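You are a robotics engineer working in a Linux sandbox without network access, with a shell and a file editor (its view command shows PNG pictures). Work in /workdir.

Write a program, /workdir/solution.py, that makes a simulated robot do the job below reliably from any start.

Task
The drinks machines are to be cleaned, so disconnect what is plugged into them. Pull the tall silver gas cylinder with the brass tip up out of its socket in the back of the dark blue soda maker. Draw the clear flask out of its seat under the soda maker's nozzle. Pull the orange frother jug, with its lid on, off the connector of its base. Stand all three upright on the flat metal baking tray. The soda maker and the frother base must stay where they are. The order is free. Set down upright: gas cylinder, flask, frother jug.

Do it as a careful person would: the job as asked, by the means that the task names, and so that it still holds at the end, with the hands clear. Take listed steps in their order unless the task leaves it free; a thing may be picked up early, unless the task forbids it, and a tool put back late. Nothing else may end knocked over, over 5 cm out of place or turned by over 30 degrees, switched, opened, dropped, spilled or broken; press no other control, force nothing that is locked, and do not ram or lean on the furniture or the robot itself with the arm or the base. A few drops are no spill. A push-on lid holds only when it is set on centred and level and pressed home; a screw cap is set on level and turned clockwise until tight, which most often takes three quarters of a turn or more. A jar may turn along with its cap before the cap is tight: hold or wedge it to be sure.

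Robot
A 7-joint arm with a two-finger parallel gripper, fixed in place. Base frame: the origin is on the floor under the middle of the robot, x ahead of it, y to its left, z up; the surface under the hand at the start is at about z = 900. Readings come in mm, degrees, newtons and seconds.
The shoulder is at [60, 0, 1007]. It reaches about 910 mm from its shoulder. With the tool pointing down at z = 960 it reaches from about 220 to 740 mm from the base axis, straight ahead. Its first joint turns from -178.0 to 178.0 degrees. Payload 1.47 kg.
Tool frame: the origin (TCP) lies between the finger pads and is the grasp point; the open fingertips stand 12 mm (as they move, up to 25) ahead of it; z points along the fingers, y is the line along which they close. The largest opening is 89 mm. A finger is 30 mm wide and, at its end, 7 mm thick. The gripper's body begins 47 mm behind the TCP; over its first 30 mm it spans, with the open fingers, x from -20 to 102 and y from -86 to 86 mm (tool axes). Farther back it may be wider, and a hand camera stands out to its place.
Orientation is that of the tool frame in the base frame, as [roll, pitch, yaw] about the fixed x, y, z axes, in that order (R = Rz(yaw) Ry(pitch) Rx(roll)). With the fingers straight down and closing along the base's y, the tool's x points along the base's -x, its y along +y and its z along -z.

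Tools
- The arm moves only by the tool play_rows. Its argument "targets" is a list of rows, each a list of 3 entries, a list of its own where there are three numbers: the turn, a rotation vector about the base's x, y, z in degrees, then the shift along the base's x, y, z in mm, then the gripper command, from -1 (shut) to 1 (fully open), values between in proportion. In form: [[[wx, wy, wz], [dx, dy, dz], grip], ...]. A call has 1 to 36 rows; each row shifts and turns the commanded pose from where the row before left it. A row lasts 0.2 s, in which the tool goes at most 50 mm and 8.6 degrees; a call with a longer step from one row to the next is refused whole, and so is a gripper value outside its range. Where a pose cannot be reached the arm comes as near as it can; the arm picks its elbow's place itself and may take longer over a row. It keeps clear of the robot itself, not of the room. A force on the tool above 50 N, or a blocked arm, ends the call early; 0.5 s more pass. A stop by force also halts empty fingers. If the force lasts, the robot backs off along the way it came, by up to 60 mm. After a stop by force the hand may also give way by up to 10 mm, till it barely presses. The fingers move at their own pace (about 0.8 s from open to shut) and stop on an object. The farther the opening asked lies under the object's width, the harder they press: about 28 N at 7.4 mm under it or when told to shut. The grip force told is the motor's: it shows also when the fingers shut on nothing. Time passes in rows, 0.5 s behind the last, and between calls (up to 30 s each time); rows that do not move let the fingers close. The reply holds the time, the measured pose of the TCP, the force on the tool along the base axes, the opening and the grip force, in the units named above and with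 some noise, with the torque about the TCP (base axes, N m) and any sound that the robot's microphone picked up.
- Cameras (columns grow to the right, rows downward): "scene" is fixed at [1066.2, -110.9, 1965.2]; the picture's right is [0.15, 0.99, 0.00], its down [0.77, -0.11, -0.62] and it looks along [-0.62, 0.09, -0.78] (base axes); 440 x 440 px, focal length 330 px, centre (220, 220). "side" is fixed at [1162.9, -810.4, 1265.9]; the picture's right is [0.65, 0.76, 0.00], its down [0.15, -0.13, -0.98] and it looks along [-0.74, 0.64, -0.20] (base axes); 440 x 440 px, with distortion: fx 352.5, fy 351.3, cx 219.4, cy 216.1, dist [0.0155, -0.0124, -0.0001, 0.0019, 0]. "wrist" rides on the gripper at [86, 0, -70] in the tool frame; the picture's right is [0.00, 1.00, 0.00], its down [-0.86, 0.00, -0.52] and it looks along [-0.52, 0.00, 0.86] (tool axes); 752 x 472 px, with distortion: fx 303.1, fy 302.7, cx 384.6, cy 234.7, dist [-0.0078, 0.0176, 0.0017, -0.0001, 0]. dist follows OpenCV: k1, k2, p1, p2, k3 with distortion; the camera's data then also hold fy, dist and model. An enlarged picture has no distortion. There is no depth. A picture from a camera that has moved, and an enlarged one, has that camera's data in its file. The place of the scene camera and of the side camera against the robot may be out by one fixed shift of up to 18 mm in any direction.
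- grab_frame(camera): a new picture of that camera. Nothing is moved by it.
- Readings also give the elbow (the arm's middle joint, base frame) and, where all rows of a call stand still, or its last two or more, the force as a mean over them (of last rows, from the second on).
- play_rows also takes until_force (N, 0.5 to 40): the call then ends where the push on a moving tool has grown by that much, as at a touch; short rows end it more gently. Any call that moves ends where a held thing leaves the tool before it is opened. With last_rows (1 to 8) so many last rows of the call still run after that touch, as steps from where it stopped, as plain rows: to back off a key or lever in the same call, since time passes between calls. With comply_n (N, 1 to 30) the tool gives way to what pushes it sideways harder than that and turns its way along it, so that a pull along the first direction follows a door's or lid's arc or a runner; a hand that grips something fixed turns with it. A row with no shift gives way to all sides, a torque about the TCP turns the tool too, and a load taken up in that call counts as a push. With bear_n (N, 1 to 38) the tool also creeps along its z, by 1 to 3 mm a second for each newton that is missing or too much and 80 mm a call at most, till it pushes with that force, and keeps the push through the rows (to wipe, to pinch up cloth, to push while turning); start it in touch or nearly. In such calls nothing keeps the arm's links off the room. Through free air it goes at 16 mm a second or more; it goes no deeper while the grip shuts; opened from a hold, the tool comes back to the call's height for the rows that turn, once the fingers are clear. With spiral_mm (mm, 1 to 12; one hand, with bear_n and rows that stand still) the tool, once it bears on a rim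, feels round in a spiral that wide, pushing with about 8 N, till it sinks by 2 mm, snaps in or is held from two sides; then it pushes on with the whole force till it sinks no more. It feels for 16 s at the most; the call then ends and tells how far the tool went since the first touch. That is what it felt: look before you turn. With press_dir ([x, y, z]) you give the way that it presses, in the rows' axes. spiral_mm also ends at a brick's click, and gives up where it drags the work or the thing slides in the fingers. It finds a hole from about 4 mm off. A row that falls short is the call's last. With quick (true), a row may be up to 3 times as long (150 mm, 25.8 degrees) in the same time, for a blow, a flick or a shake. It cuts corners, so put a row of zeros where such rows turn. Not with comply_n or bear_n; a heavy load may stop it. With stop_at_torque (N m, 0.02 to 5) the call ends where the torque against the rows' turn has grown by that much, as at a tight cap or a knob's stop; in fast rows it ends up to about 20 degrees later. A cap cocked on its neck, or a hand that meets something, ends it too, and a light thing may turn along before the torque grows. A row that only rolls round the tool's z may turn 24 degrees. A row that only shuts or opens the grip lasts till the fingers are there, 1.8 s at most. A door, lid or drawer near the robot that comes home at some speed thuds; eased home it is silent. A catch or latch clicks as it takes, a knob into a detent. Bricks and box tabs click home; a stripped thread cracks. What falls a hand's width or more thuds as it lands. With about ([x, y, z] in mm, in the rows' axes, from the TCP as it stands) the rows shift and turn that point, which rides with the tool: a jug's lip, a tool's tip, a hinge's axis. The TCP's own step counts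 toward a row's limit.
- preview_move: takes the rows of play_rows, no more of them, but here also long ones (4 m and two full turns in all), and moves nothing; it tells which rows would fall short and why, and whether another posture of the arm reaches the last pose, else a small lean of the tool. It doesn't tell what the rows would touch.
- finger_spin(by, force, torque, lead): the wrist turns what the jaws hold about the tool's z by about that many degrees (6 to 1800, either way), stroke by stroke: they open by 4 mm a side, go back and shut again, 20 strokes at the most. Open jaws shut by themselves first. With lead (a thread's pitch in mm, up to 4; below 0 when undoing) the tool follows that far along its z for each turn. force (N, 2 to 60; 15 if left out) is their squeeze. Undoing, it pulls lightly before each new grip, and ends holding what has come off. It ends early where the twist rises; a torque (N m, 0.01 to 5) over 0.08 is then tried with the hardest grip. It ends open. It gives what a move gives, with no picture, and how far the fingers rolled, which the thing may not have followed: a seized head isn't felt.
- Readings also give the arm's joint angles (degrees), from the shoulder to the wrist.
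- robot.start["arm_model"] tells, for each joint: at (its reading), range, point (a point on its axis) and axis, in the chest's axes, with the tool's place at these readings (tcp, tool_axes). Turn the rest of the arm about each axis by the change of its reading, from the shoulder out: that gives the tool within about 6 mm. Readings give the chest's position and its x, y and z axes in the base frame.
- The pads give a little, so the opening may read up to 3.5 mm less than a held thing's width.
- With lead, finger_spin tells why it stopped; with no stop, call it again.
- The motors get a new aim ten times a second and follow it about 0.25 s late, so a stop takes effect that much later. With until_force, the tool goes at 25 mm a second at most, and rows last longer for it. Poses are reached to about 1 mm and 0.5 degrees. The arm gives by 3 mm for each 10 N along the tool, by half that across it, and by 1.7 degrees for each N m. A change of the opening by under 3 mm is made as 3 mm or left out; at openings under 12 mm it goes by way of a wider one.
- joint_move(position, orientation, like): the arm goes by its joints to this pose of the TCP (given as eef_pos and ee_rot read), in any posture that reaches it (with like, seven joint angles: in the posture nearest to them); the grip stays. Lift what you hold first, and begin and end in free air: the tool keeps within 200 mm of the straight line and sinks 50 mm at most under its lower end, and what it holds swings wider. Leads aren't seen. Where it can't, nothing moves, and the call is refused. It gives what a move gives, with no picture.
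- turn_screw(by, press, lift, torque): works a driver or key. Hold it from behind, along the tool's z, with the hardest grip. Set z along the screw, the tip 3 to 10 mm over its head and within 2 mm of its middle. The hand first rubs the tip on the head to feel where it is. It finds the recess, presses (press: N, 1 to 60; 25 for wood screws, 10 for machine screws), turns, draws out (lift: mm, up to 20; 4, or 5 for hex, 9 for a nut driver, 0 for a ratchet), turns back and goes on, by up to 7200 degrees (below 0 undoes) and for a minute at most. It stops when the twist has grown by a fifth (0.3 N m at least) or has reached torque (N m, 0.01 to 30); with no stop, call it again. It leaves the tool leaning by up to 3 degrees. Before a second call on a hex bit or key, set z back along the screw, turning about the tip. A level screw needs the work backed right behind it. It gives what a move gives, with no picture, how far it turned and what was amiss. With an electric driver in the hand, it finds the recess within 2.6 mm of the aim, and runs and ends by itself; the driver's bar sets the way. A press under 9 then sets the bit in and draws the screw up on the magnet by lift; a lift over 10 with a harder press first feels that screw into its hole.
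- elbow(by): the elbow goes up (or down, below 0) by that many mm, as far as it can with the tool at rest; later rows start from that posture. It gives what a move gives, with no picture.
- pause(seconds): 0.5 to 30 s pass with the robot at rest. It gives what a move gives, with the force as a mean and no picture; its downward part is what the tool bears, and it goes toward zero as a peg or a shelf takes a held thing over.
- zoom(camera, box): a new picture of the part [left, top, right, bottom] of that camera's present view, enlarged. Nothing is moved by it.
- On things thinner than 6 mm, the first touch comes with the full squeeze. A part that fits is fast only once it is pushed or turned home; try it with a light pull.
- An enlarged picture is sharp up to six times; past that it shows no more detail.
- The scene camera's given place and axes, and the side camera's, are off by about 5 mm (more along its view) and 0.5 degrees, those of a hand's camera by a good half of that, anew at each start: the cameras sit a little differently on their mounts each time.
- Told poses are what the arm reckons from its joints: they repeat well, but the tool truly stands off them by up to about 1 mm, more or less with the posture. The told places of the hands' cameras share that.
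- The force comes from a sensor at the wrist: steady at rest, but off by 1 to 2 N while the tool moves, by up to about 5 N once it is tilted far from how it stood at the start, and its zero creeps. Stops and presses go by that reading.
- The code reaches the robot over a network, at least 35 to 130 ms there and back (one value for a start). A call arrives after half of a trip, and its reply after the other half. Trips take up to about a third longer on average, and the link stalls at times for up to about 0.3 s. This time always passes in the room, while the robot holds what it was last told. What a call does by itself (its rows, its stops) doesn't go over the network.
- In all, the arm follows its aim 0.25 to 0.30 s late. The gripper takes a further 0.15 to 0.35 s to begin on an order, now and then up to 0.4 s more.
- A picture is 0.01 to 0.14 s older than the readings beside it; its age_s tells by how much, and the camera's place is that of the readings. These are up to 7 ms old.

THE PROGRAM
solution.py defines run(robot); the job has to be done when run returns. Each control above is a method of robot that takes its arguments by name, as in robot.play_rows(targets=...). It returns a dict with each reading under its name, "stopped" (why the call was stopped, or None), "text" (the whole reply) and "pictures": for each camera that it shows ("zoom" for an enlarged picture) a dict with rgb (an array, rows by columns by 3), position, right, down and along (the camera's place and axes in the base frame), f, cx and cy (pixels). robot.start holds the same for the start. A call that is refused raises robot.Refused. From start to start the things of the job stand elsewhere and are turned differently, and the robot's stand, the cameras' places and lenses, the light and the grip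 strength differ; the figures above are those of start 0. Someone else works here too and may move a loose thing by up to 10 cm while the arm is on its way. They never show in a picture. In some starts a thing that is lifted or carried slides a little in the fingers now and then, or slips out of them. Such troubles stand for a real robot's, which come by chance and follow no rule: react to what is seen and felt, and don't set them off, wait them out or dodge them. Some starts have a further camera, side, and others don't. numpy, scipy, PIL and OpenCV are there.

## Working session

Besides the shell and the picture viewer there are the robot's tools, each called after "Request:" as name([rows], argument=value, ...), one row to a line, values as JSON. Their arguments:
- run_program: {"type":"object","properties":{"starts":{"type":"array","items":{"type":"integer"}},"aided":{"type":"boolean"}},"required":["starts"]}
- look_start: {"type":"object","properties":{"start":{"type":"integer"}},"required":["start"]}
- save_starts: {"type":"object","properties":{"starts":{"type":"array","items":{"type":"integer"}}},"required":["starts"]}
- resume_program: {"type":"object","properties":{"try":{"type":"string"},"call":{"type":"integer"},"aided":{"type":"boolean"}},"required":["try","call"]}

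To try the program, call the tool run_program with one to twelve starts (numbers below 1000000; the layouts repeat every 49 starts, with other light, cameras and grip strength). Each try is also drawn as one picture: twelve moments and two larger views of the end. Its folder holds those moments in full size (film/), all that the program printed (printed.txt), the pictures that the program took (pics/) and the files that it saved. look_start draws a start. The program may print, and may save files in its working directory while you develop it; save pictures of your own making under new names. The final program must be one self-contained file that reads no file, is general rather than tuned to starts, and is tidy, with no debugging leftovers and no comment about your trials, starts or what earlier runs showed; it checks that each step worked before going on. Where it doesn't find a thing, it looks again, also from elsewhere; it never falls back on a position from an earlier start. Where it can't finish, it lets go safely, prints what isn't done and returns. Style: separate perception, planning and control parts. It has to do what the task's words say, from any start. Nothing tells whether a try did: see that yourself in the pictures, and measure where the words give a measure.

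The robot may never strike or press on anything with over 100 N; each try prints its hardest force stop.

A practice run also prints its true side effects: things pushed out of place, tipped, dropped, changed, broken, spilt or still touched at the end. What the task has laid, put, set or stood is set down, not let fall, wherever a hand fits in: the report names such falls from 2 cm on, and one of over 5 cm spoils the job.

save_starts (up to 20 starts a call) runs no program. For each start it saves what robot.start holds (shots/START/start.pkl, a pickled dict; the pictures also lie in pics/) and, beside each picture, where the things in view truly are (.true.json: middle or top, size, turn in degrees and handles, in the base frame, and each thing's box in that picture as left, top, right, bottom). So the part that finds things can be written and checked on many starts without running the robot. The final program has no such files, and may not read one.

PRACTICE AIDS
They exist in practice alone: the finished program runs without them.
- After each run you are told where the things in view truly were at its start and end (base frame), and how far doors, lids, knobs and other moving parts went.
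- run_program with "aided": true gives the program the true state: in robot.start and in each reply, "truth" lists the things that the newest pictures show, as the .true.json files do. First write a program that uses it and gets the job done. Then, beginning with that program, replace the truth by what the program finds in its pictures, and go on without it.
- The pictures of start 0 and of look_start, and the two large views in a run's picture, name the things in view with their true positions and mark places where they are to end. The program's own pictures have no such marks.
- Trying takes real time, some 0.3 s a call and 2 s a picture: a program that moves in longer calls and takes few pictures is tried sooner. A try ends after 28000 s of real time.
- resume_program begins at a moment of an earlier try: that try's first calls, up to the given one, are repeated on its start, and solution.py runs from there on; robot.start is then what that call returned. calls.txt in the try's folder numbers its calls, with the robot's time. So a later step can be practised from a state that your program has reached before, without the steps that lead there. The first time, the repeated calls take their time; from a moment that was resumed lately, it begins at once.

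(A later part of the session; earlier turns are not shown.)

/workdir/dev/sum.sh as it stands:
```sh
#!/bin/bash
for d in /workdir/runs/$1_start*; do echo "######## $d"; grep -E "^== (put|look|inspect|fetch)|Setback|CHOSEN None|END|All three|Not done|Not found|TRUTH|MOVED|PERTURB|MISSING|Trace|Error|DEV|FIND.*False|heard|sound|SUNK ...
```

Request:
run_program(starts=[33,32,53,12,3,0,5,9,14,21], aided=true)

```text
start 33: the program ran to its end; ended at 408 s after 160 calls; force stops 0; side effects: none; picture: runs/038_start33/film.png
truly, at the start (base frame, mm): gas cylinder middle [442.0, 300.0, 1073.0], turned -1.0 degrees; baking tray middle [520.0, -408.0, 909.0], turned -90.0 degrees; soda flask middle [439.0, 177.0, 1028.0], turned -1.0 degrees; frother jug middle [510.0, 522.0, 987.0], turned 90.0 degrees; soda maker middle [440.0, 231.0, 1075.0], turned -1.0 degrees; milk frother base middle [527.0, 500.0, 915.0], turned 90.0 degrees; citrus press lever middle [422.0, -71.0, 1428.0], turned to -0.0 degrees (shut 0.0, open 105.0); citrus press ram middle [500.0, -120.0, 1209.0], slid to -0.0 (shut 0.0, open 85.0); lever citrus press middle [485.0, -120.0, 1095.0], turned 90.0 degrees; gas key middle [439.0, 177.0, 1228.0], slid to -0.0 (shut 0.0, open 3.0); soda maker head middle [439.0, 180.0, 1197.0], slid to 0.4 (shut 0.0, open 30.0)
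truly, at the end (base frame, mm): gas cylinder middle [453.0, -277.0, 1056.0], turned 45.0 degrees; baking tray middle [519.0, -408.0, 909.0], turned -90.0 degrees; soda flask middle [522.0, -376.0, 1011.0], turned -113.0 degrees; frother jug middle [486.0, -500.0, 966.0], turned 117.0 degrees; soda maker middle [440.0, 231.0, 1075.0], turned -1.0 degrees; milk frother base middle [527.0, 500.0, 915.0], turned 90.0 degrees; frother lid middle [495.0, -520.0, 1037.0], turned 129.0 degrees; dinner fork middle [460.0, -657.0, 901.0], turned -89.0 degrees; lever citrus press middle [485.0, -120.0, 1095.0], turned 90.0 degrees; citrus press ram middle [500.0, -120.0, 1209.0], slid to -0.0 (shut 0.0, open 85.0); dinner plate middle [500.0, -800.0, 910.0], turned 180.0 degrees; juice glass middle [690.0, -190.0, 945.0], turned 180.0 degrees
truly, parts that move: citrus press lever turns from 0 (shut) to 105 (open) degrees: -0 at the start, -0 to -0 on the way, -0 at the end; citrus press ram slides from 0 (shut) to 85 (open) mm: -0 at the start, -0 to -0 on the way, -0 at the end; gas key slides from 0 (shut) to 3 (open) mm: -0 at the start, -0 to -0 on the way, -0 at the end; soda maker head slides from 0 (shut) to 30 (open) mm: 0.4 at the start, 0.3 to 0.4 on the way, 0.3 at the end; spinner crank turns from 0 (shut) to 360 (open) degrees: 0 at the start, 0 to 0 on the way, 0 at the end; frother key slides from 0 (shut) to 3 (open) mm: -0 at the start, -0 to -0 on the way, -0 at the end; spinner basket turns from 0 (shut) to 360 (open) degrees: 0 at the start, 0 to 0 on the way, 0 at the end; egg boiler switch turns from -8 (shut) to 8 (open) degrees: -8 at the start, -8 to -8 on the way, -8 at the end

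start 32: the program ran to its end; ended at 535 s after 184 calls; force stops 0; side effects: none; picture: runs/038_start32/film.png
truly, at the start (base frame, mm): gas cylinder middle [384.0, 288.0, 1073.0], turned -157.0 degrees; baking tray middle [470.0, -358.0, 909.0], turned -90.0 degrees; soda flask middle [337.0, 402.0, 1028.0], turned -157.0 degrees; frother jug middle [460.0, 572.0, 987.0], turned 90.0 degrees; soda maker middle [358.0, 352.0, 1075.0], turned -157.0 degrees; milk frother base middle [477.0, 550.0, 915.0], turned 90.0 degrees; citrus press ram middle [450.0, -70.0, 1209.0], slid to -0.0 (shut 0.0, open 85.0); citrus press lever middle [372.0, -21.0, 1428.0], turned to -0.0 degrees (shut 0.0, open 105.0); lever citrus press middle [435.0, -70.0, 1095.0], turned 90.0 degrees
truly, at the end (base frame, mm): gas cylinder middle [401.0, -227.0, 1056.0], turned 172.0 degrees; baking tray middle [469.0, -358.0, 909.0], turned -90.0 degrees; soda flask middle [504.0, -329.0, 1011.0], turned -175.0 degrees; frother jug middle [425.0, -462.0, 966.0], turned 135.0 degrees; soda maker middle [358.0, 352.0, 1075.0], turned -157.0 degrees; milk frother base middle [477.0, 550.0, 915.0], turned 90.0 degrees; frother lid middle [440.0, -477.0, 1037.0], turned 136.0 degrees; dinner fork middle [410.0, -607.0, 901.0], turned -89.0 degrees
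truly, parts that move: citrus press ram slides from 0 (shut) to 85 (open) mm: -0 at the start, -0 to -0 on the way, -0 at the end; citrus press lever turns from 0 (shut) to 105 (open) degrees: -0 at the start, -0 to -0 on the way, -0 at the end; soda maker head slides from 0 (shut) to 30 (open) mm: 0.4 at the start, 0.3 to 0.4 on the way, 0.3 at the end; gas key slides from 0 (shut) to 3 (open) mm: -0 at the start, -0 to -0 on the way, -0 at the end; frother key slides from 0 (shut) to 3 (open) mm: -0 at the start, -0 to -0 on the way, -0 at the end; egg boiler switch turns from -8 (shut) to 8 (open) degrees: -8 at the start, -8 to -8 on the way, -8 at the end; mill crank turns from 0 (shut) to 360 (open) degrees: -0 at the start, -0 to -0 on the way, -0 at the end; cutlery top drawer slides from 0 (shut) to 414 (open) mm: 0 at the start, 0 to 0 on the way, 0 at the end

start 53: the program ran to its end; ended at 405 s after 227 calls; force stops 0; side effects: soda flask tipped; picture: runs/038_start53/film.png
truly, at the start (base frame, mm): gas cylinder middle [640.0, 326.0, 1073.0], turned -77.0 degrees; baking tray middle [570.0, -408.0, 909.0], turned -90.0 degrees; soda flask middle [521.0, 298.0, 1028.0], turned -77.0 degrees; frother jug middle [560.0, 522.0, 987.0], turned 90.0 degrees; soda maker middle [573.0, 310.0, 1075.0], turned -77.0 degrees; milk frother base middle [577.0, 500.0, 915.0], turned 90.0 degrees; gas key middle [521.0, 298.0, 1228.0], slid to -0.0 (shut 0.0, open 3.0); soda maker head middle [524.0, 298.0, 1197.0], slid to 0.4 (shut 0.0, open 30.0); frother lid middle [560.0, 500.0, 1057.0], turned 90.0 degrees; citrus press lever middle [472.0, -71.0, 1428.0], turned to -0.0 degrees (shut 0.0, open 105.0); citrus press ram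 middle [550.0, -120.0, 1209.0], slid to -0.0 (shut 0.0, open 85.0); lever citrus press middle [535.0, -120.0, 1095.0], turned 90.0 degrees; lettuce heart leaf middle [640.0, 85.0, 911.0], turned 90.0 degrees; salad plate middle [670.0, 85.0, 910.0], turned 90.0 degrees
truly, at the end (base frame, mm): gas cylinder middle [607.0, -377.0, 1057.0], turned 174.0 degrees; baking tray middle [570.0, -408.0, 909.0], turned -90.0 degrees; soda flask middle [593.0, 103.0, 960.0], turned -107.0 degrees; frother jug middle [532.0, -502.0, 966.0], turned 124.0 degrees; soda maker middle [573.0, 310.0, 1075.0], turned -77.0 degrees; milk frother base middle [577.0, 500.0, 915.0], turned 90.0 degrees; lever citrus press middle [535.0, -120.0, 1095.0], turned 90.0 degrees; citrus press ram middle [550.0, -120.0, 1209.0], slid to -0.0 (shut 0.0, open 85.0); citrus press lever middle [472.0, -71.0, 1428.0], turned to -0.0 degrees (shut 0.0, open 105.0); frother lid middle [545.0, -521.0, 1037.0], turned 123.0 degrees
truly, parts that move: gas key slides from 0 (shut) to 3 (open) mm: -0 at the start, -0 to -0 on the way, -0 at the end; soda maker head slides from 0 (shut) to 30 (open) mm: 0.4 at the start, 0.2 to 0.4 on the way, 0.2 at the end; citrus press lever turns from 0 (shut) to 105 (open) degrees: -0 at the start, -0 to -0 on the way, -0 at the end; citrus press ram slides from 0 (shut) to 85 (open) mm: -0 at the start, -0 to -0 on the way, -0 at the end; frother key slides from 0 (shut) to 3 (open) mm: -0 at the start, -0 to -0 on the way, -0 at the end; egg boiler switch turns from -8 (shut) to 8 (open) degrees: -8 at the start, -8 to -8 on the way, -8 at the end; spinner basket turns from 0 (shut) to 360 (open) degrees: 0 at the start, 0 to 0 on the way, 0 at the end; cutlery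 top drawer slides from 0 (shut) to 414 (open) mm: 0 at the start, 0 to 0 on the way, 0 at the end

start 12: the program ran to its end; ended at 609 s after 220 calls; force stops 0; side effects: none; picture: runs/038_start12/film.png
truly, at the start (base frame, mm): gas cylinder middle [514.0, 273.0, 1073.0], turned -97.0 degrees; baking tray middle [570.0, -358.0, 909.0], turned -90.0 degrees; soda flask middle [391.0, 287.0, 1028.0], turned -97.0 degrees; frother jug middle [560.0, 572.0, 987.0], turned 90.0 degrees; soda maker middle [445.0, 281.0, 1075.0], turned -97.0 degrees; milk frother base middle [577.0, 550.0, 915.0], turned 90.0 degrees; citrus press ram middle [550.0, -70.0, 1209.0], slid to -0.0 (shut 0.0, open 85.0); lever citrus press middle [535.0, -70.0, 1095.0], turned 90.0 degrees; citrus press lever middle [472.0, -21.0, 1428.0], turned to -0.0 degrees (shut 0.0, open 105.0); soda maker head middle [395.0, 287.0, 1197.0], slid to 0.4 (shut 0.0, open 30.0); gas key middle [391.0, 287.0, 1228.0], slid to -0.0 (shut 0.0, open 3.0); lettuce heart leaf middle [640.0, 135.0, 911.0], turned 90.0 degrees; salad plate middle [670.0, 135.0, 910.0], turned 90.0 degrees; lettuce heart leaf middle [700.0, 135.0, 912.0], turned 90.0 degrees; juice glass middle [730.0, -30.0, 945.0], turned 180.0 degrees
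truly, at the end (base frame, mm): gas cylinder middle [640.0, -425.0, 1056.0], turned 43.0 degrees; baking tray middle [570.0, -358.0, 909.0], turned -90.0 degrees; soda flask middle [538.0, -297.0, 1011.0], turned -115.0 degrees; frother jug middle [540.0, -445.0, 966.0], turned 118.0 degrees; soda maker middle [445.0, 281.0, 1075.0], turned -97.0 degrees; milk frother base middle [577.0, 550.0, 915.0], turned 90.0 degrees; frother lid middle [549.0, -463.0, 1037.0], turned 127.0 degrees; dinner fork middle [510.0, -607.0, 901.0], turned -89.0 degrees; dinner plate middle [550.0, -750.0, 910.0], turned 180.0 degrees; lever citrus press middle [535.0, -70.0, 1095.0], turned 90.0 degrees; citrus press ram middle [550.0, -70.0, 1209.0], slid to -0.0 (shut 0.0, open 85.0)
truly, parts that move: citrus press ram slides from 0 (shut) to 85 (open) mm: -0 at the start, -0 to -0 on the way, -0 at the end; citrus press lever turns from 0 (shut) to 105 (open) degrees: -0 at the start, -0 to -0 on the way, -0 at the end; soda maker head slides from 0 (shut) to 30 (open) mm: 0.4 at the start, 0.2 to 0.4 on the way, 0.2 at the end; gas key slides from 0 (shut) to 3 (open) mm: -0 at the start, -0 to -0 on the way, -0 at the end; spinner basket turns from 0 (shut) to 360 (open) degrees: 0 at the start, 0 to 0 on the way, 0 at the end; egg boiler switch turns from -8 (shut) to 8 (open) degrees: -8 at the start, -8 to -8 on the way, -8 at the end; frother key slides from 0 (shut) to 3 (open) mm: -0 at the start, -0 to -0 on the way, -0 at the end; spinner crank turns from 0 (shut) to 360 (open) degrees: 0 at the start, 0 to 0 on the way, 0 at the end

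start 3: the program ran to its end; ended at 367 s after 156 calls; force stops 0; side effects: none; picture: runs/038_start3/film.png
truly, at the start (base frame, mm): gas cylinder middle [402.0, 347.0, 1073.0], turned 81.0 degrees; baking tray middle [520.0, -358.0, 909.0], turned -90.0 degrees; soda flask middle [524.0, 328.0, 1028.0], turned 81.0 degrees; frother jug middle [510.0, 572.0, 987.0], turned 90.0 degrees; soda maker middle [470.0, 336.0, 1075.0], turned 81.0 degrees; milk frother base middle [527.0, 550.0, 915.0], turned 90.0 degrees; citrus press lever middle [422.0, -21.0, 1428.0], turned to -0.0 degrees (shut 0.0, open 105.0); citrus press ram middle [500.0, -70.0, 1209.0], slid to -0.0 (shut 0.0, open 85.0); lever citrus press middle [485.0, -70.0, 1095.0], turned 90.0 degrees; gas key middle [524.0, 328.0, 1228.0], slid to -0.0 (shut 0.0, open 3.0); soda maker head middle [520.0, 328.0, 1197.0], slid to 0.4 (shut 0.0, open 30.0)
truly, at the end (base frame, mm): gas cylinder middle [466.0, -225.0, 1056.0], turned 128.0 degrees; baking tray middle [520.0, -358.0, 909.0], turned -90.0 degrees; soda flask middle [564.0, -298.0, 1011.0], turned -40.0 degrees; frother jug middle [471.0, -455.0, 966.0], turned 144.0 degrees; soda maker middle [470.0, 336.0, 1075.0], turned 81.0 degrees; milk frother base middle [527.0, 550.0, 915.0], turned 90.0 degrees; frother lid middle [489.0, -469.0, 1037.0], turned 144.0 degrees; dinner fork middle [460.0, -607.0, 901.0], turned -89.0 degrees; citrus press ram middle [500.0, -70.0, 1209.0], slid to -0.0 (shut 0.0, open 85.0); lever citrus press middle [485.0, -70.0, 1095.0], turned 90.0 degrees; dinner plate middle [500.0, -750.0, 910.0], turned 180.0 degrees
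truly, parts that move: citrus press lever turns from 0 (shut) to 105 (open) degrees: -0 at the start, -0 to -0 on the way, -0 at the end; citrus press ram slides from 0 (shut) to 85 (open) mm: -0 at the start, -0 to -0 on the way, -0 at the end; gas key slides from 0 (shut) to 3 (open) mm: -0 at the start, -0 to -0 on the way, -0 at the end; soda maker head slides from 0 (shut) to 30 (open) mm: 0.4 at the start, 0.3 to 0.4 on the way, 0.3 at the end; frother key slides from 0 (shut) to 3 (open) mm: -0 at the start, -0 to -0 on the way, -0 at the end; egg boiler switch turns from -8 (shut) to 8 (open) degrees: -8 at the start, -8 to -8 on the way, -8 at the end; spinner crank turns from 0 (shut) to 360 (open) degrees: 0 at the start, 0 to 0 on the way, 0 at the end; spinner basket turns from 0 (shut) to 360 (open) degrees: 0 at the start, 0 to 0 on the way, 0 at the end

start 0: the program ran to its end; ended at 440 s after 164 calls; force stops 0; side effects: none; picture: runs/038_start0/film.png
truly, at the start (base frame, mm): gas cylinder middle [396.0, 281.0, 1073.0], turned 97.0 degrees; baking tray middle [570.0, -458.0, 909.0], turned -90.0 degrees; soda flask middle [518.0, 295.0, 1028.0], turned 97.0 degrees; frother jug middle [560.0, 472.0, 987.0], turned 90.0 degrees; soda maker middle [464.0, 289.0, 1075.0], turned 97.0 degrees; milk frother base middle [577.0, 450.0, 915.0], turned 90.0 degrees; citrus press ram middle [550.0, -170.0, 1209.0], slid to -0.0 (shut 0.0, open 85.0); citrus press lever middle [472.0, -121.0, 1428.0], turned to -0.0 degrees (shut 0.0, open 105.0); lever citrus press middle [535.0, -170.0, 1095.0], turned 90.0 degrees; gas key middle [518.0, 295.0, 1228.0], slid to -0.0 (shut 0.0, open 3.0); soda maker head middle [515.0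, 295.0, 1197.0], slid to 0.4 (shut 0.0, open 30.0); lettuce heart leaf middle [640.0, 35.0, 911.0], turned 90.0 degrees; salad plate middle [670.0, 35.0, 910.0], turned 90.0 degrees; lettuce heart leaf middle [700.0, 35.0, 912.0], turned 90.0 degrees
truly, at the end (base frame, mm): gas cylinder middle [501.0, -329.0, 1056.0], turned 75.0 degrees; baking tray middle [569.0, -458.0, 909.0], turned -90.0 degrees; soda flask middle [570.0, -397.0, 1011.0], turned -50.0 degrees; frother jug middle [528.0, -550.0, 966.0], turned 117.0 degrees; soda maker middle [464.0, 289.0, 1075.0], turned 97.0 degrees; milk frother base middle [577.0, 450.0, 915.0], turned 90.0 degrees; frother lid middle [538.0, -569.0, 1037.0], turned 117.0 degrees; dinner fork middle [510.0, -707.0, 901.0], turned -89.0 degrees; lever citrus press middle [535.0, -170.0, 1095.0], turned 90.0 degrees; citrus press ram middle [550.0, -170.0, 1209.0], slid to 0.0 (shut 0.0, open 85.0); dinner plate middle [550.0, -850.0, 910.0], turned 180.0 degrees; juice glass middle [740.0, -240.0, 945.0], turned 180.0 degrees
truly, parts that move: citrus press ram slides from 0 (shut) to 85 (open) mm: -0 at the start, -0 to -0 on the way, 0 at the end; citrus press lever turns from 0 (shut) to 105 (open) degrees: -0 at the start, -0 to -0 on the way, -0 at the end; gas key slides from 0 (shut) to 3 (open) mm: -0 at the start, -0 to -0 on the way, -0 at the end; soda maker head slides from 0 (shut) to 30 (open) mm: 0.4 at the start, 0.2 to 0.4 on the way, 0.2 at the end; frother key slides from 0 (shut) to 3 (open) mm: -0 at the start, -0 to -0 on the way, -0 at the end; egg boiler switch turns from -8 (shut) to 8 (open) degrees: -8 at the start, -8 to -8 on the way, -8 at the end; spinner basket turns from 0 (shut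) to 360 (open) degrees: 0 at the start, 0 to 0 on the way, 0 at the end; cutlery top drawer slides from 0 (shut) to 414 (open) mm: 0 at the start, 0 to 0 on the way, 0 at the end

start 5: the program ran to its end; ended at 348 s after 151 calls; force stops 0; side effects: none; picture: runs/038_start5/film.png
truly, at the start (base frame, mm): gas cylinder middle [537.0, 356.0, 1073.0], turned -84.0 degrees; baking tray middle [570.0, -408.0, 909.0], turned -90.0 degrees; soda flask middle [414.0, 342.0, 1028.0], turned -84.0 degrees; frother jug middle [560.0, 522.0, 987.0], turned 90.0 degrees; soda maker middle [468.0, 348.0, 1075.0], turned -84.0 degrees; milk frother base middle [577.0, 500.0, 915.0], turned 90.0 degrees; citrus press lever middle [472.0, -71.0, 1428.0], turned to -0.0 degrees (shut 0.0, open 105.0); citrus press ram middle [550.0, -120.0, 1209.0], slid to -0.0 (shut 0.0, open 85.0); gas key middle [414.0, 342.0, 1228.0], slid to -0.0 (shut 0.0, open 3.0); lever citrus press middle [535.0, -120.0, 1095.0], turned 90.0 degrees; soda maker head middle [418.0, 342.0, 1197.0], slid to 0.4 (shut 0.0, open 30.0); lettuce heart leaf middle [640.0, 85.0, 911.0], turned 90.0 degrees
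truly, at the end (base frame, mm): gas cylinder middle [498.0, -282.0, 1057.0], turned -164.0 degrees; baking tray middle [569.0, -408.0, 909.0], turned -90.0 degrees; soda flask middle [602.0, -377.0, 1011.0], turned -146.0 degrees; frother jug middle [542.0, -519.0, 966.0], turned 164.0 degrees; soda maker middle [468.0, 348.0, 1075.0], turned -84.0 degrees; milk frother base middle [577.0, 500.0, 915.0], turned 90.0 degrees; frother lid middle [563.0, -525.0, 1037.0], turned 156.0 degrees; dinner fork middle [510.0, -657.0, 901.0], turned -89.0 degrees; lever citrus press middle [535.0, -120.0, 1095.0], turned 90.0 degrees; citrus press ram middle [550.0, -120.0, 1209.0], slid to -0.0 (shut 0.0, open 85.0); dinner plate middle [550.0, -800.0, 910.0], turned 180.0 degrees
truly, parts that move: citrus press lever turns from 0 (shut) to 105 (open) degrees: -0 at the start, -0 to -0 on the way, -0 at the end; citrus press ram slides from 0 (shut) to 85 (open) mm: -0 at the start, -0 to -0 on the way, -0 at the end; gas key slides from 0 (shut) to 3 (open) mm: -0 at the start, -0 to -0 on the way, -0 at the end; soda maker head slides from 0 (shut) to 30 (open) mm: 0.4 at the start, 0.2 to 0.4 on the way, 0.2 at the end; frother key slides from 0 (shut) to 3 (open) mm: -0 at the start, -0 to -0 on the way, -0 at the end; egg boiler switch turns from -8 (shut) to 8 (open) degrees: -8 at the start, -8 to -8 on the way, -8 at the end; cutlery top drawer slides from 0 (shut) to 414 (open) mm: 0 at the start, 0 to 0 on the way, 0 at the end; spinner basket turns from 0 (shut) to 360 (open) degrees: 0 at the start, 0 to 0 on the way, 0 at the end

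start 9: the program ran to its end; ended at 365 s after 154 calls; force stops 0; side effects: none; picture: runs/038_start9/film.png
truly, at the start (base frame, mm): gas cylinder middle [459.0, 257.0, 1073.0], turned -92.0 degrees; baking tray middle [520.0, -408.0, 909.0], turned -90.0 degrees; soda flask middle [336.0, 262.0, 1028.0], turned -92.0 degrees; frother jug middle [510.0, 522.0, 987.0], turned 90.0 degrees; soda maker middle [390.0, 260.0, 1075.0], turned -92.0 degrees; milk frother base middle [527.0, 500.0, 915.0], turned 90.0 degrees; citrus press ram middle [500.0, -120.0, 1209.0], slid to -0.0 (shut 0.0, open 85.0); lever citrus press middle [485.0, -120.0, 1095.0], turned 90.0 degrees; citrus press lever middle [422.0, -71.0, 1428.0], turned to -0.0 degrees (shut 0.0, open 105.0)
truly, at the end (base frame, mm): gas cylinder middle [587.0, -286.0, 1057.0], turned 5.0 degrees; baking tray middle [520.0, -408.0, 909.0], turned -90.0 degrees; soda flask middle [487.0, -346.0, 1011.0], turned -140.0 degrees; frother jug middle [504.0, -498.0, 966.0], turned 79.0 degrees; soda maker middle [390.0, 260.0, 1075.0], turned -92.0 degrees; milk frother base middle [527.0, 500.0, 915.0], turned 90.0 degrees; frother lid middle [500.0, -518.0, 1037.0], turned 93.0 degrees; citrus press ram middle [500.0, -120.0, 1209.0], slid to -0.0 (shut 0.0, open 85.0); lever citrus press middle [485.0, -120.0, 1095.0], turned 90.0 degrees; citrus press lever middle [422.0, -71.0, 1428.0], turned to -0.0 degrees (shut 0.0, open 105.0); dinner fork middle [460.0, -657.0, 901.0], turned -89.0 degrees
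truly, parts that move: citrus press ram slides from 0 (shut) to 85 (open) mm: -0 at the start, -0 to -0 on the way, -0 at the end; citrus press lever turns from 0 (shut) to 105 (open) degrees: -0 at the start, -0 to -0 on the way, -0 at the end; gas key slides from 0 (shut) to 3 (open) mm: -0 at the start, -0 to -0 on the way, -0 at the end; soda maker head slides from 0 (shut) to 30 (open) mm: 0.4 at the start, 0.3 to 0.4 on the way, 0.3 at the end; frother key slides from 0 (shut) to 3 (open) mm: -0 at the start, -0 to -0 on the way, -0 at the end; egg boiler switch turns from -8 (shut) to 8 (open) degrees: -8 at the start, -8 to -8 on the way, -8 at the end; spinner basket turns from 0 (shut) to 360 (open) degrees: 0 at the start, 0 to 0 on the way, 0 at the end; cutlery top drawer slides from 0 (shut) to 414 (open) mm: 0 at the start, 0 to 0 on the way, 0 at the end

start 14: the program ran to its end; ended at 334 s after 140 calls; force stops 0; side effects: none; picture: runs/038_start14/film.png
truly, at the start (base frame, mm): gas cylinder middle [361.0, 165.0, 1073.0], turned 176.0 degrees; baking tray middle [520.0, -408.0, 909.0], turned -90.0 degrees; soda flask middle [370.0, 288.0, 1028.0], turned 176.0 degrees; frother jug middle [510.0, 522.0, 987.0], turned 90.0 degrees; soda maker middle [366.0, 234.0, 1075.0], turned 176.0 degrees; milk frother base middle [527.0, 500.0, 915.0], turned 90.0 degrees; gas key middle [370.0, 288.0, 1228.0], slid to -0.0 (shut 0.0, open 3.0); soda maker head middle [370.0, 285.0, 1197.0], slid to 0.4 (shut 0.0, open 30.0); citrus press ram middle [500.0, -120.0, 1209.0], slid to -0.0 (shut 0.0, open 85.0); citrus press lever middle [422.0, -71.0, 1428.0], turned to -0.0 degrees (shut 0.0, open 105.0); lever citrus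 press middle [485.0, -120.0, 1095.0], turned 90.0 degrees; lettuce heart leaf middle [590.0, 85.0, 911.0], turned 90.0 degrees; salad plate middle [620.0, 85.0, 910.0], turned 90.0 degrees; lettuce heart leaf middle [650.0, 85.0, 912.0], turned 90.0 degrees; juice glass middle [680.0, -80.0, 945.0], turned 180.0 degrees
truly, at the end (base frame, mm): gas cylinder middle [463.0, -273.0, 1057.0], turned 125.0 degrees; baking tray middle [520.0, -408.0, 909.0], turned -90.0 degrees; soda flask middle [519.0, -373.0, 1011.0], turned 173.0 degrees; frother jug middle [508.0, -503.0, 966.0], turned 46.0 degrees; soda maker middle [366.0, 234.0, 1075.0], turned 176.0 degrees; milk frother base middle [527.0, 500.0, 915.0], turned 90.0 degrees; frother lid middle [492.0, -519.0, 1037.0], turned 64.0 degrees; dinner fork middle [460.0, -657.0, 901.0], turned -89.0 degrees; lever citrus press middle [485.0, -120.0, 1095.0], turned 90.0 degrees; citrus press ram middle [500.0, -120.0, 1209.0], slid to -0.0 (shut 0.0, open 85.0); dinner plate middle [500.0, -800.0, 910.0], turned 180.0 degrees; juice glass middle [690.0, -190.0, 945.0], turned 180.0 degrees
truly, parts that move: gas key slides from 0 (shut) to 3 (open) mm: -0 at the start, -0 to -0 on the way, -0 at the end; soda maker head slides from 0 (shut) to 30 (open) mm: 0.4 at the start, 0.2 to 0.4 on the way, 0.2 at the end; citrus press ram slides from 0 (shut) to 85 (open) mm: -0 at the start, -0 to -0 on the way, -0 at the end; citrus press lever turns from 0 (shut) to 105 (open) degrees: -0 at the start, -0 to -0 on the way, -0 at the end; frother key slides from 0 (shut) to 3 (open) mm: -0 at the start, -0 to -0 on the way, -0 at the end; egg boiler switch turns from -8 (shut) to 8 (open) degrees: -8 at the start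, -8 to -8 on the way, -8 at the end; cutlery top drawer slides from 0 (shut) to 414 (open) mm: 0 at the start, 0 to 0 on the way, 0 at the end

start 21: the program ran to its end; ended at 358 s after 158 calls; force stops 0; side effects: none; picture: runs/038_start21/film.png
truly, at the start (base frame, mm): gas cylinder middle [325.0, 213.0, 1073.0], turned 169.0 degrees; baking tray middle [470.0, -408.0, 909.0], turned -90.0 degrees; soda flask middle [348.0, 334.0, 1028.0], turned 169.0 degrees; frother jug middle [460.0, 522.0, 987.0], turned 90.0 degrees; soda maker middle [338.0, 281.0, 1075.0], turned 169.0 degrees; milk frother base middle [477.0, 500.0, 915.0], turned 90.0 degrees; citrus press ram middle [450.0, -120.0, 1209.0], slid to -0.0 (shut 0.0, open 85.0); citrus press lever middle [372.0, -71.0, 1428.0], turned to -0.0 degrees (shut 0.0, open 105.0); soda maker head middle [348.0, 331.0, 1197.0], slid to 0.4 (shut 0.0, open 30.0); gas key middle [348.0, 334.0, 1228.0], slid to -0.0 (shut 0.0, open 3.0); lever citrus press middle [435.0, -120.0, 1095.0], turned 90.0 degrees; lettuce heart leaf middle [540.0, 85.0, 911.0], turned 90.0 degrees; salad plate middle [570.0, 85.0, 910.0], turned 90.0 degrees; lettuce heart leaf middle [600.0, 85.0, 912.0], turned 90.0 degrees; juice glass middle [630.0, -80.0, 945.0], turned 180.0 degrees
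truly, at the end (base frame, mm): gas cylinder middle [400.0, -278.0, 1056.0], turned 131.0 degrees; baking tray middle [470.0, -408.0, 909.0], turned -90.0 degrees; soda flask middle [470.0, -346.0, 1011.0], turned -120.0 degrees; frother jug middle [474.0, -498.0, 966.0], turned 89.0 degrees; soda maker middle [338.0, 281.0, 1075.0], turned 169.0 degrees; milk frother base middle [477.0, 500.0, 915.0], turned 90.0 degrees; frother lid middle [474.0, -520.0, 1037.0], turned 82.0 degrees; lever citrus press middle [435.0, -120.0, 1095.0], turned 90.0 degrees; dinner fork middle [410.0, -657.0, 901.0], turned -89.0 degrees; citrus press ram middle [450.0, -120.0, 1209.0], slid to -0.0 (shut 0.0, open 85.0); juice glass middle [640.0, -190.0, 945.0], turned 180.0 degrees
truly, parts that move: citrus press ram slides from 0 (shut) to 85 (open) mm: -0 at the start, -0 to -0 on the way, -0 at the end; citrus press lever turns from 0 (shut) to 105 (open) degrees: -0 at the start, -0 to -0 on the way, -0 at the end; soda maker head slides from 0 (shut) to 30 (open) mm: 0.4 at the start, 0.3 to 0.4 on the way, 0.3 at the end; gas key slides from 0 (shut) to 3 (open) mm: -0 at the start, -0 to -0 on the way, -0 at the end; frother key slides from 0 (shut) to 3 (open) mm: -0 at the start, -0 to -0 on the way, -0 at the end; egg boiler switch turns from -8 (shut) to 8 (open) degrees: -8 at the start, -8 to -8 on the way, -8 at the end; cutlery top drawer slides from 0 (shut) to 414 (open) mm: 0 at the start, 0 to 0 on the way, 0 at the end
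```

```bash
cd /workdir && dev/sum.sh 038 70 | sed 's/Setback: the planned way is no longer free/NF/g; s/;   DEV[^;]*//g' | cut -c1-700; echo; awk '/== fetch flask/{f=1} f' runs/038_start53/printed.txt | grep -v "^   see\|PLAN" | cut -c1-210 | head -48
```

```text
######## /workdir/runs/038_start0
i:tray;i:frother base;i:frother base;F:frother jug;Setback: the frother jug has swung in the fingers.;F:flask;   SUNK 1 true 0;   SUNK 1 true 1;Setback: no way found to bring the flask to the tray.;NF.;F:gas cylinder;NF.;F:gas cylinder;i:tray;All three things stand on the tray.;END 1205s;
 [ 24.   1. -68.] tilt 63 yaw -17; [ 7. -1.  6.] tilt 0 yaw -25; [  5.  -1. -20.] tilt 0 yaw 103;
######## /workdir/runs/038_start12
i:tray;i:frother base;i:frother base;F:frother jug;i:soda maker;F:flask;   SUNK 1 true 0;   SUNK 1 true 1;F:gas cylinder;== put_back;Setback: stopped in row 5: the force on the tool changed by as much as;i:soda maker;i:soda maker;i:soda maker;F:gas cylinder;NF.;F:gas cylinder;NF.;F:gas cylinder;i:tray;All three things stand on the tray.;END 1620s;
 [ 27. -57. -27.] tilt 11 yaw 106; [ 0. -0.  8.] tilt 0 yaw -74; [ 11.  -0. -30.] tilt 1 yaw 135;
######## /workdir/runs/038_start14
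i:tray;i:frother base;i:frother base;F:frother jug;i:soda maker;F:flask;   SUNK 3 true -0;   SUNK 3 true -0;F:gas cylinder;i:tray;All three things stand on the tray.;END 957s;
 [ 16. -59. -21.] tilt 6 yaw 100; [5. 0. 7.] tilt 0 yaw -155; [  6.  -1. -46.] tilt 4 yaw 99;
######## /workdir/runs/038_start21
i:tray;i:frother base;i:frother base;F:frother jug;i:soda maker;i:soda maker;F:flask;   SUNK 6 true 0;   SUNK 7 true -0;F:gas cylinder;i:tray;All three things stand on the tray.;END 1009s;
 [ 19. -57. -23.] tilt 14 yaw 108; [  8.  -0. -95.] tilt 0 yaw -166; [ 5.  1. -1.] tilt 0 yaw 112;
######## /workdir/runs/038_start3
i:tray;i:frother base;i:frother base;F:frother jug;Setback: the frother jug has swung in the fingers.;F:flask;   SUNK 12 true -0;   SUNK 12 true -0;F:gas cylinder;i:tray;All three things stand on the tray.;END 1040s;
 [ 37. -48. -34.] tilt 20 yaw 125; [ 5. -0.  7.] tilt 0 yaw -35; [ 5. -0. -3.] tilt 0 yaw 116;
######## /workdir/runs/038_start32
i:frother base;i:frother base;F:frother jug;NF.;Setback: no way found to bring the frother jug to the tray.;NF.;i:soda maker;F:flask;   SUNK 9 true -0;   SUNK 9 true 0;F:gas cylinder;NF.;F:gas cylinder;   see wrist MOVED ['soda maker'] 531411 | tray 0.3/0.1/d1 ress 0.7/0.;Setback: the soda maker has been moved.;i:soda maker;F:gas cylinder;i:tray;All three things stand on the tray.;END 1450s;
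 [ 10. -59. -20.] tilt 3 yaw 95; [ 9. -1.  5.] tilt 0 yaw -136; [ 4. -0. -4.] tilt 0 yaw 123;
######## /workdir/runs/038_start33
i:tray;i:frother base;i:frother base;F:frother jug;NF.;F:flask;NF.;F:flask;   SUNK 1 true -0;   SUNK 1 true -0;Setback: the arm fell short of a pose.;F:gas cylinder;i:tray;All three things stand on the tray.;END 1133s;
 [ 19. -57. -23.] tilt 9 yaw 104; [ 1. -0.  7.] tilt 0 yaw -60; [ 4. -0. -1.] tilt 0 yaw 67;
######## /workdir/runs/038_start5
i:tray;i:frother base;i:frother base;F:frother jug;Setback: the frother jug has swung in the fingers.;F:flask;   SUNK 2 true 0;   SUNK 2 true 0;F:gas cylinder;i:tray;All three things stand on the tray.;END 976s;
 [ 45. -11. -62.] tilt 43 yaw 166; [1. 0. 8.] tilt 0 yaw -115; [  7.   1. -40.] tilt 0 yaw 144;
######## /workdir/runs/038_start53
i:tray;i:frother base;F:frother jug;F:flask;   SUNK -1 true -0;   SUNK 0 true -0; #73 rows11 [-70   3 119] [ 0  0 15]  t190.3 [452.3, 163.0, 1158.6] F;Setback: the flask slipped out of the fingers.;== look_around;  FIND flask False None;== look_around;i:flask;i:flask;i:flask;i:flask;== look_around;  FIND flask False Thing(name='flask', x=np.float64(542.8846780970548);== look_around;  FIND flask False Thing(name='flask', x=np.float64(542.8767138702384);== look_around;  FIND flask False Thing(name='flask', x=np.float64(542.6630572591349);== look_around;  FIND flask False Thing(name='flask', x=np.float64(542.7063429396335);== look_around;  FIND flask False Thing(name='flask', x=np.float64(542.6
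 [ 22. -57. -24.] tilt 11 yaw 107; [ 2. -0.  7.] tilt 0 yaw -65; [  17.   -0. -151.] tilt 1 yaw 1;
######## /workdir/runs/038_start9
i:frother base;i:frother base;F:frother jug;i:soda maker;i:soda maker;F:flask;   SUNK -1 true 0;   SUNK -1 true 0;F:gas cylinder;   TRUTH gas cylinder [588.0, -292.0, 1058.0] 5.0 -> [585.0, -285.0, 1;i:tray;All three things stand on the tray.;END 1019s;
 [ 21. -58. -26.] tilt 12 yaw 103; [1. 0. 7.] tilt 0 yaw -95; [  2.   1. -15.] tilt 4 yaw 117;

== fetch flask [425s]
  CHOSEN ('[ 520.  297. 1020.] az-11 p10 o88.5 c100', 435, '[ 570. -347. 1003.] az-41 p10 o88.5 c56', 314) 24s
 #54 rows3 [0 0 0] [0 0 0]  t156.8 [437.2, -482.4, 1037.3] F [0.1, -0.2, 0.0] T [-0.03, 0.01, 0.01] w 88.0 0.2  
 #55 rows18 [-156  232  119] [-50  76 -40]  t161.1 [281.7, -250.6, 1156.7] F [0.3, 0.0, -0.3] T [0.01, 0.06, -0.01] w 88.0 0.0  
 #56 rows18 [  47  544 -108] [  9 -81  51]  t165.4 [328.8, 293.7, 1048.3] F [-0.2, 0.0, 0.1] T [-0.02, 0.01, -0.01] w 88.0 0.0  
 #57 rows8 [132  13  -3] [ 33 -17 -19]  t167.8 [461.2, 306.9, 1045.2] F [-0.2, 0.2, 0.3] T [-0.02, 0.07, -0.05] w 88.0 0.0  
 #60 rows3 [ 20  -2 -18] [0 0 0]  t170.4 [481.7, 304.6, 1026.8] F [-0.1, 0.1, 0.4] T [-0.03, 0.07, -0.04] w 88.0 0.2  
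 #63 rows11 [38 -7 -7] [0 0 0]  t174.2 [519.0, 297.7, 1021.3] F [0.0, 0.0, 0.3] T [-0.01, 0.05, -0.04] w 88.0 0.1  
== grip [520s]
 #66 pause  t176.1 [518.8, 297.7, 1021.2] F [-0.2, 0.3, 0.3] T [-0.02, 0.05, -0.06] w 88.0 0.1  
 #67 rows3 [0 0 0] [0 0 0]  t177.9 [519.5, 297.5, 1021.2] F [0.8, 0.5, 2.6] T [-0.04, 0.08, -0.05] w 77.6 27.4  
   HELD [ 2. -0.  7.] tilt 0 yaw -65
   SUNK -1 true -0
 #69 rows6 [ 0  0 19] [0 0 0]  t179.9 [518.9, 297.1, 1039.3] F [-0.2, 0.2, -0.9] T [-0.01, 0.07, -0.05] w 77.6 27.3  
 #70 pause  t181.0 [518.9, 297.1, 1039.1] F [-0.2, 0.1, -0.9] T [-0.01, 0.08, -0.04] w 77.6 27.3  
   HELD [ 2. -1.  7.] tilt 0 yaw -65
   SUNK 0 true -0
 #72 rows11 [   3 -137    1] [  0   0 -18]  t187.3 [521.7, 159.8, 1039.9] F [0.2, 0.2, -1.2] T [0.0, 0.05, -0.07] w 75.5 24.9  
 #73 rows11 [-70   3 119] [ 0  0 15]  t190.3 [452.3, 163.0, 1158.6] F [0.1, 0.0, 0.1] T [-0.02, 0.05, -0.04] w 66.4 0.1 STOP stopped in row 11: the held thing left the tool; the commanded pose is now the measur
 #74 rows3 [0 0 0] [0 0 0]  t191.6 [452.3, 163.0, 1158.7] F [0.0, 0.0, 0.3] T [-0.01, 0.06, -0.03] w 0.0 21.9  
 #75 rows3 [0 0 0] [0 0 0]  t193.8 [452.3, 163.0, 1158.7] F [0.0, -0.1, 0.2] T [-0.01, 0.05, -0.02] w 88.0 0.0  
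Setback: the flask slipped out of the fingers.
== look_around [576s]
 #76 rows30 [-138   61   75] [-117   41  121]  t200.8 [314.2, 223.4, 1233.2] F [0.2, -0.7, -0.3] T [0.08, 0.02, 0.01] w 88.0 0.1  
  FIND flask False None
== look_around [608s]
 #82 rows5 [37 59 42] [  2   3 -26]  t205.8 [351.7, 283.3, 1274.7] F [0.1, -0.4, -0.4] T [0.06, 0.01, 0.0] w 88.0 0.2  
  FIND flask True Thing(name='flask', x=np.float64(541.1780362414099), y=np.float64(128.23603429870195), yaw=np.float64(13.0), foot=np.float64(900.0), seated=())
== inspect flask [629s]
 #88 rows9 [  62 -160 -133] [ -5 -10  51]  t211.6 [413.2, 122.8, 1141.0] F [-0.2, -0.4, -0.3] T [0.06, -0.03, 0.02] w 88.0 0.0  
== inspect flask [644s]
 #91 rows5 [-91  78 -23] [ -3 -18 -20]  t214.6 [322.9, 201.3, 1118.8] F [0.1, -0.4, 0.1] T [0.05, 0.03, 0.01] w 88.3 0.1  
== inspect flask [658s]
 #94 rows5 [ -5 -81  98] [ 3 16 20]  t218.0 [318.8, 119.8, 1216.6] F [0.6, -0.5, -0.6] T [0.08, 0.05, 0.02] w 88.3 0.0  
== inspect flask [674s]
 #97 rows4 [ 88   2 -88] [ 0 -2  0]  t221.1 [406.8, 121.5, 1128.4] F [0.2, -0.5, -0.3] T [0.05, 0.01, 0.01] w 88.3 0.0  
== look_around [686s]
 #100 rows10 [-243 -134  121] [  2 -11  18]  t225.3 [163.1, -12.2, 1249.8] F [0.2, -0.5, -0.1] T [0.04, 0.01, 0.02] w 88.3 0.0  
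  FIND flask False Thing(name='flask', x=np.float64(542.8846780970548), y=np.float64(126.49801098080698), yaw=np.float64(13.153412966271029), foot=np.float64(900.0), seated=())
== look_around [707s]
 #106 rows6 [ 137   87 -105] [ 1 -3 -8]  t230.1 [300.7, 75.2, 1144.5] F [0.1, -0.3, -0.3] T [0.03, -0.02, 0.01] w 88.3 0.0  
  FIND flask False Thing(name='flask', x=np.float64(542.8767138702384), y=np.float64(126.51151369146521), yaw=np.float64(13.15458518324248), foot=np.float64(900.0), seated=())
== look_around [730s]
 #112 rows6 [-43 161  39] [  0   1 -33]  t235.3 [257.4, 235.8, 1184.4] F [0.2, -0.4, -0.2] T [0.05, 0.02, 0.02] w 88.0 0.2  
  FIND flask False Thing(name='flask', x=np.float64(542.6630572591349), y=np.float64(127.53844110127254), yaw=np.float64(14.785423200720498), foot=np.float64(900.0), seated=())
== look_around [754s]
 #118 rows8 [ -26 -223   26] [ 0  2 41]  t240.9 [231.3, 12.1, 1209.6] F [0.2, -0.6, -0.3] T [0.05, 0.0, 0.03] w 88.3 0.1  
  FIND flask False Thing(name='flask', x=np.float64(542.7063429396335), y=np.float64(127.54028246279732), yaw=np.float64(14.803121854110117), foot=np.float64(900.0), seated=())
```

```bash
cd /workdir && ls && ls dev dev/src && wc -l dev/src/* solution.py dev/solution_028.py && ls -d */ | head -50
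```

```text
__pycache__
dev
pics
runs
shots
solution.py
start0
dev:
both.sh
build.py
creep.py
data.py
dbg.py
elb.py
fake.py
feas.py
feas2.py
feas3.py
feas4.py
feas5.py
flask_plan.py
fp_a.txt
fp_b.txt
fp_new.txt
fp_old.txt
hard.py
hard2.py
hard3.py
held.py
jug5.py
jugfeas.py
juglast.py
jugtab.py
jugtab2.py
lean.py
lean2.py
lib.py
lost1.py
m1.png
m2.png
m32.png
m_held.png
mkresume.py
mont.py
mw.py
off.py
ov.py
peek.py
pred.py
rate1.py
rate2.py
replay.py
ring.pkl
ring_cal.py
ring_data.py
ring_test.py
shape.py
shot.py
solution_028.py
src
src_bak1
src_bak2
src_bak3
src_bak4
src_bak5
src_bak6
src_bak7
sum.sh
t_first.py
t_glob.py
t_seq.py
tab.py
why.py
why2.py
zero.py

dev/src:
a_head.py
b_see.py
c_plan.py
d_ctl.py
old_plan.py
x_1.py
x_ctl.py
x_dev.py
x_grasp.py
x_log.py
x_perturb.py
x_resume.py
x_survey.py
x_truth.py
   163 dev/src/a_head.py
   484 dev/src/b_see.py
   810 dev/src/c_plan.py
   442 dev/src/d_ctl.py
   254 dev/src/old_plan.py
    13 dev/src/x_1.py
    78 dev/src/x_ctl.py
    66 dev/src/x_dev.py
    78 dev/src/x_grasp.py
    87 dev/src/x_log.py
    21 dev/src/x_perturb.py
    14 dev/src/x_resume.py
    65 dev/src/x_survey.py
    11 dev/src/x_truth.py
  1994 solution.py
  1880 dev/solution_028.py
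  6460 total
__pycache__/
dev/
pics/
runs/
shots/
start0/
```

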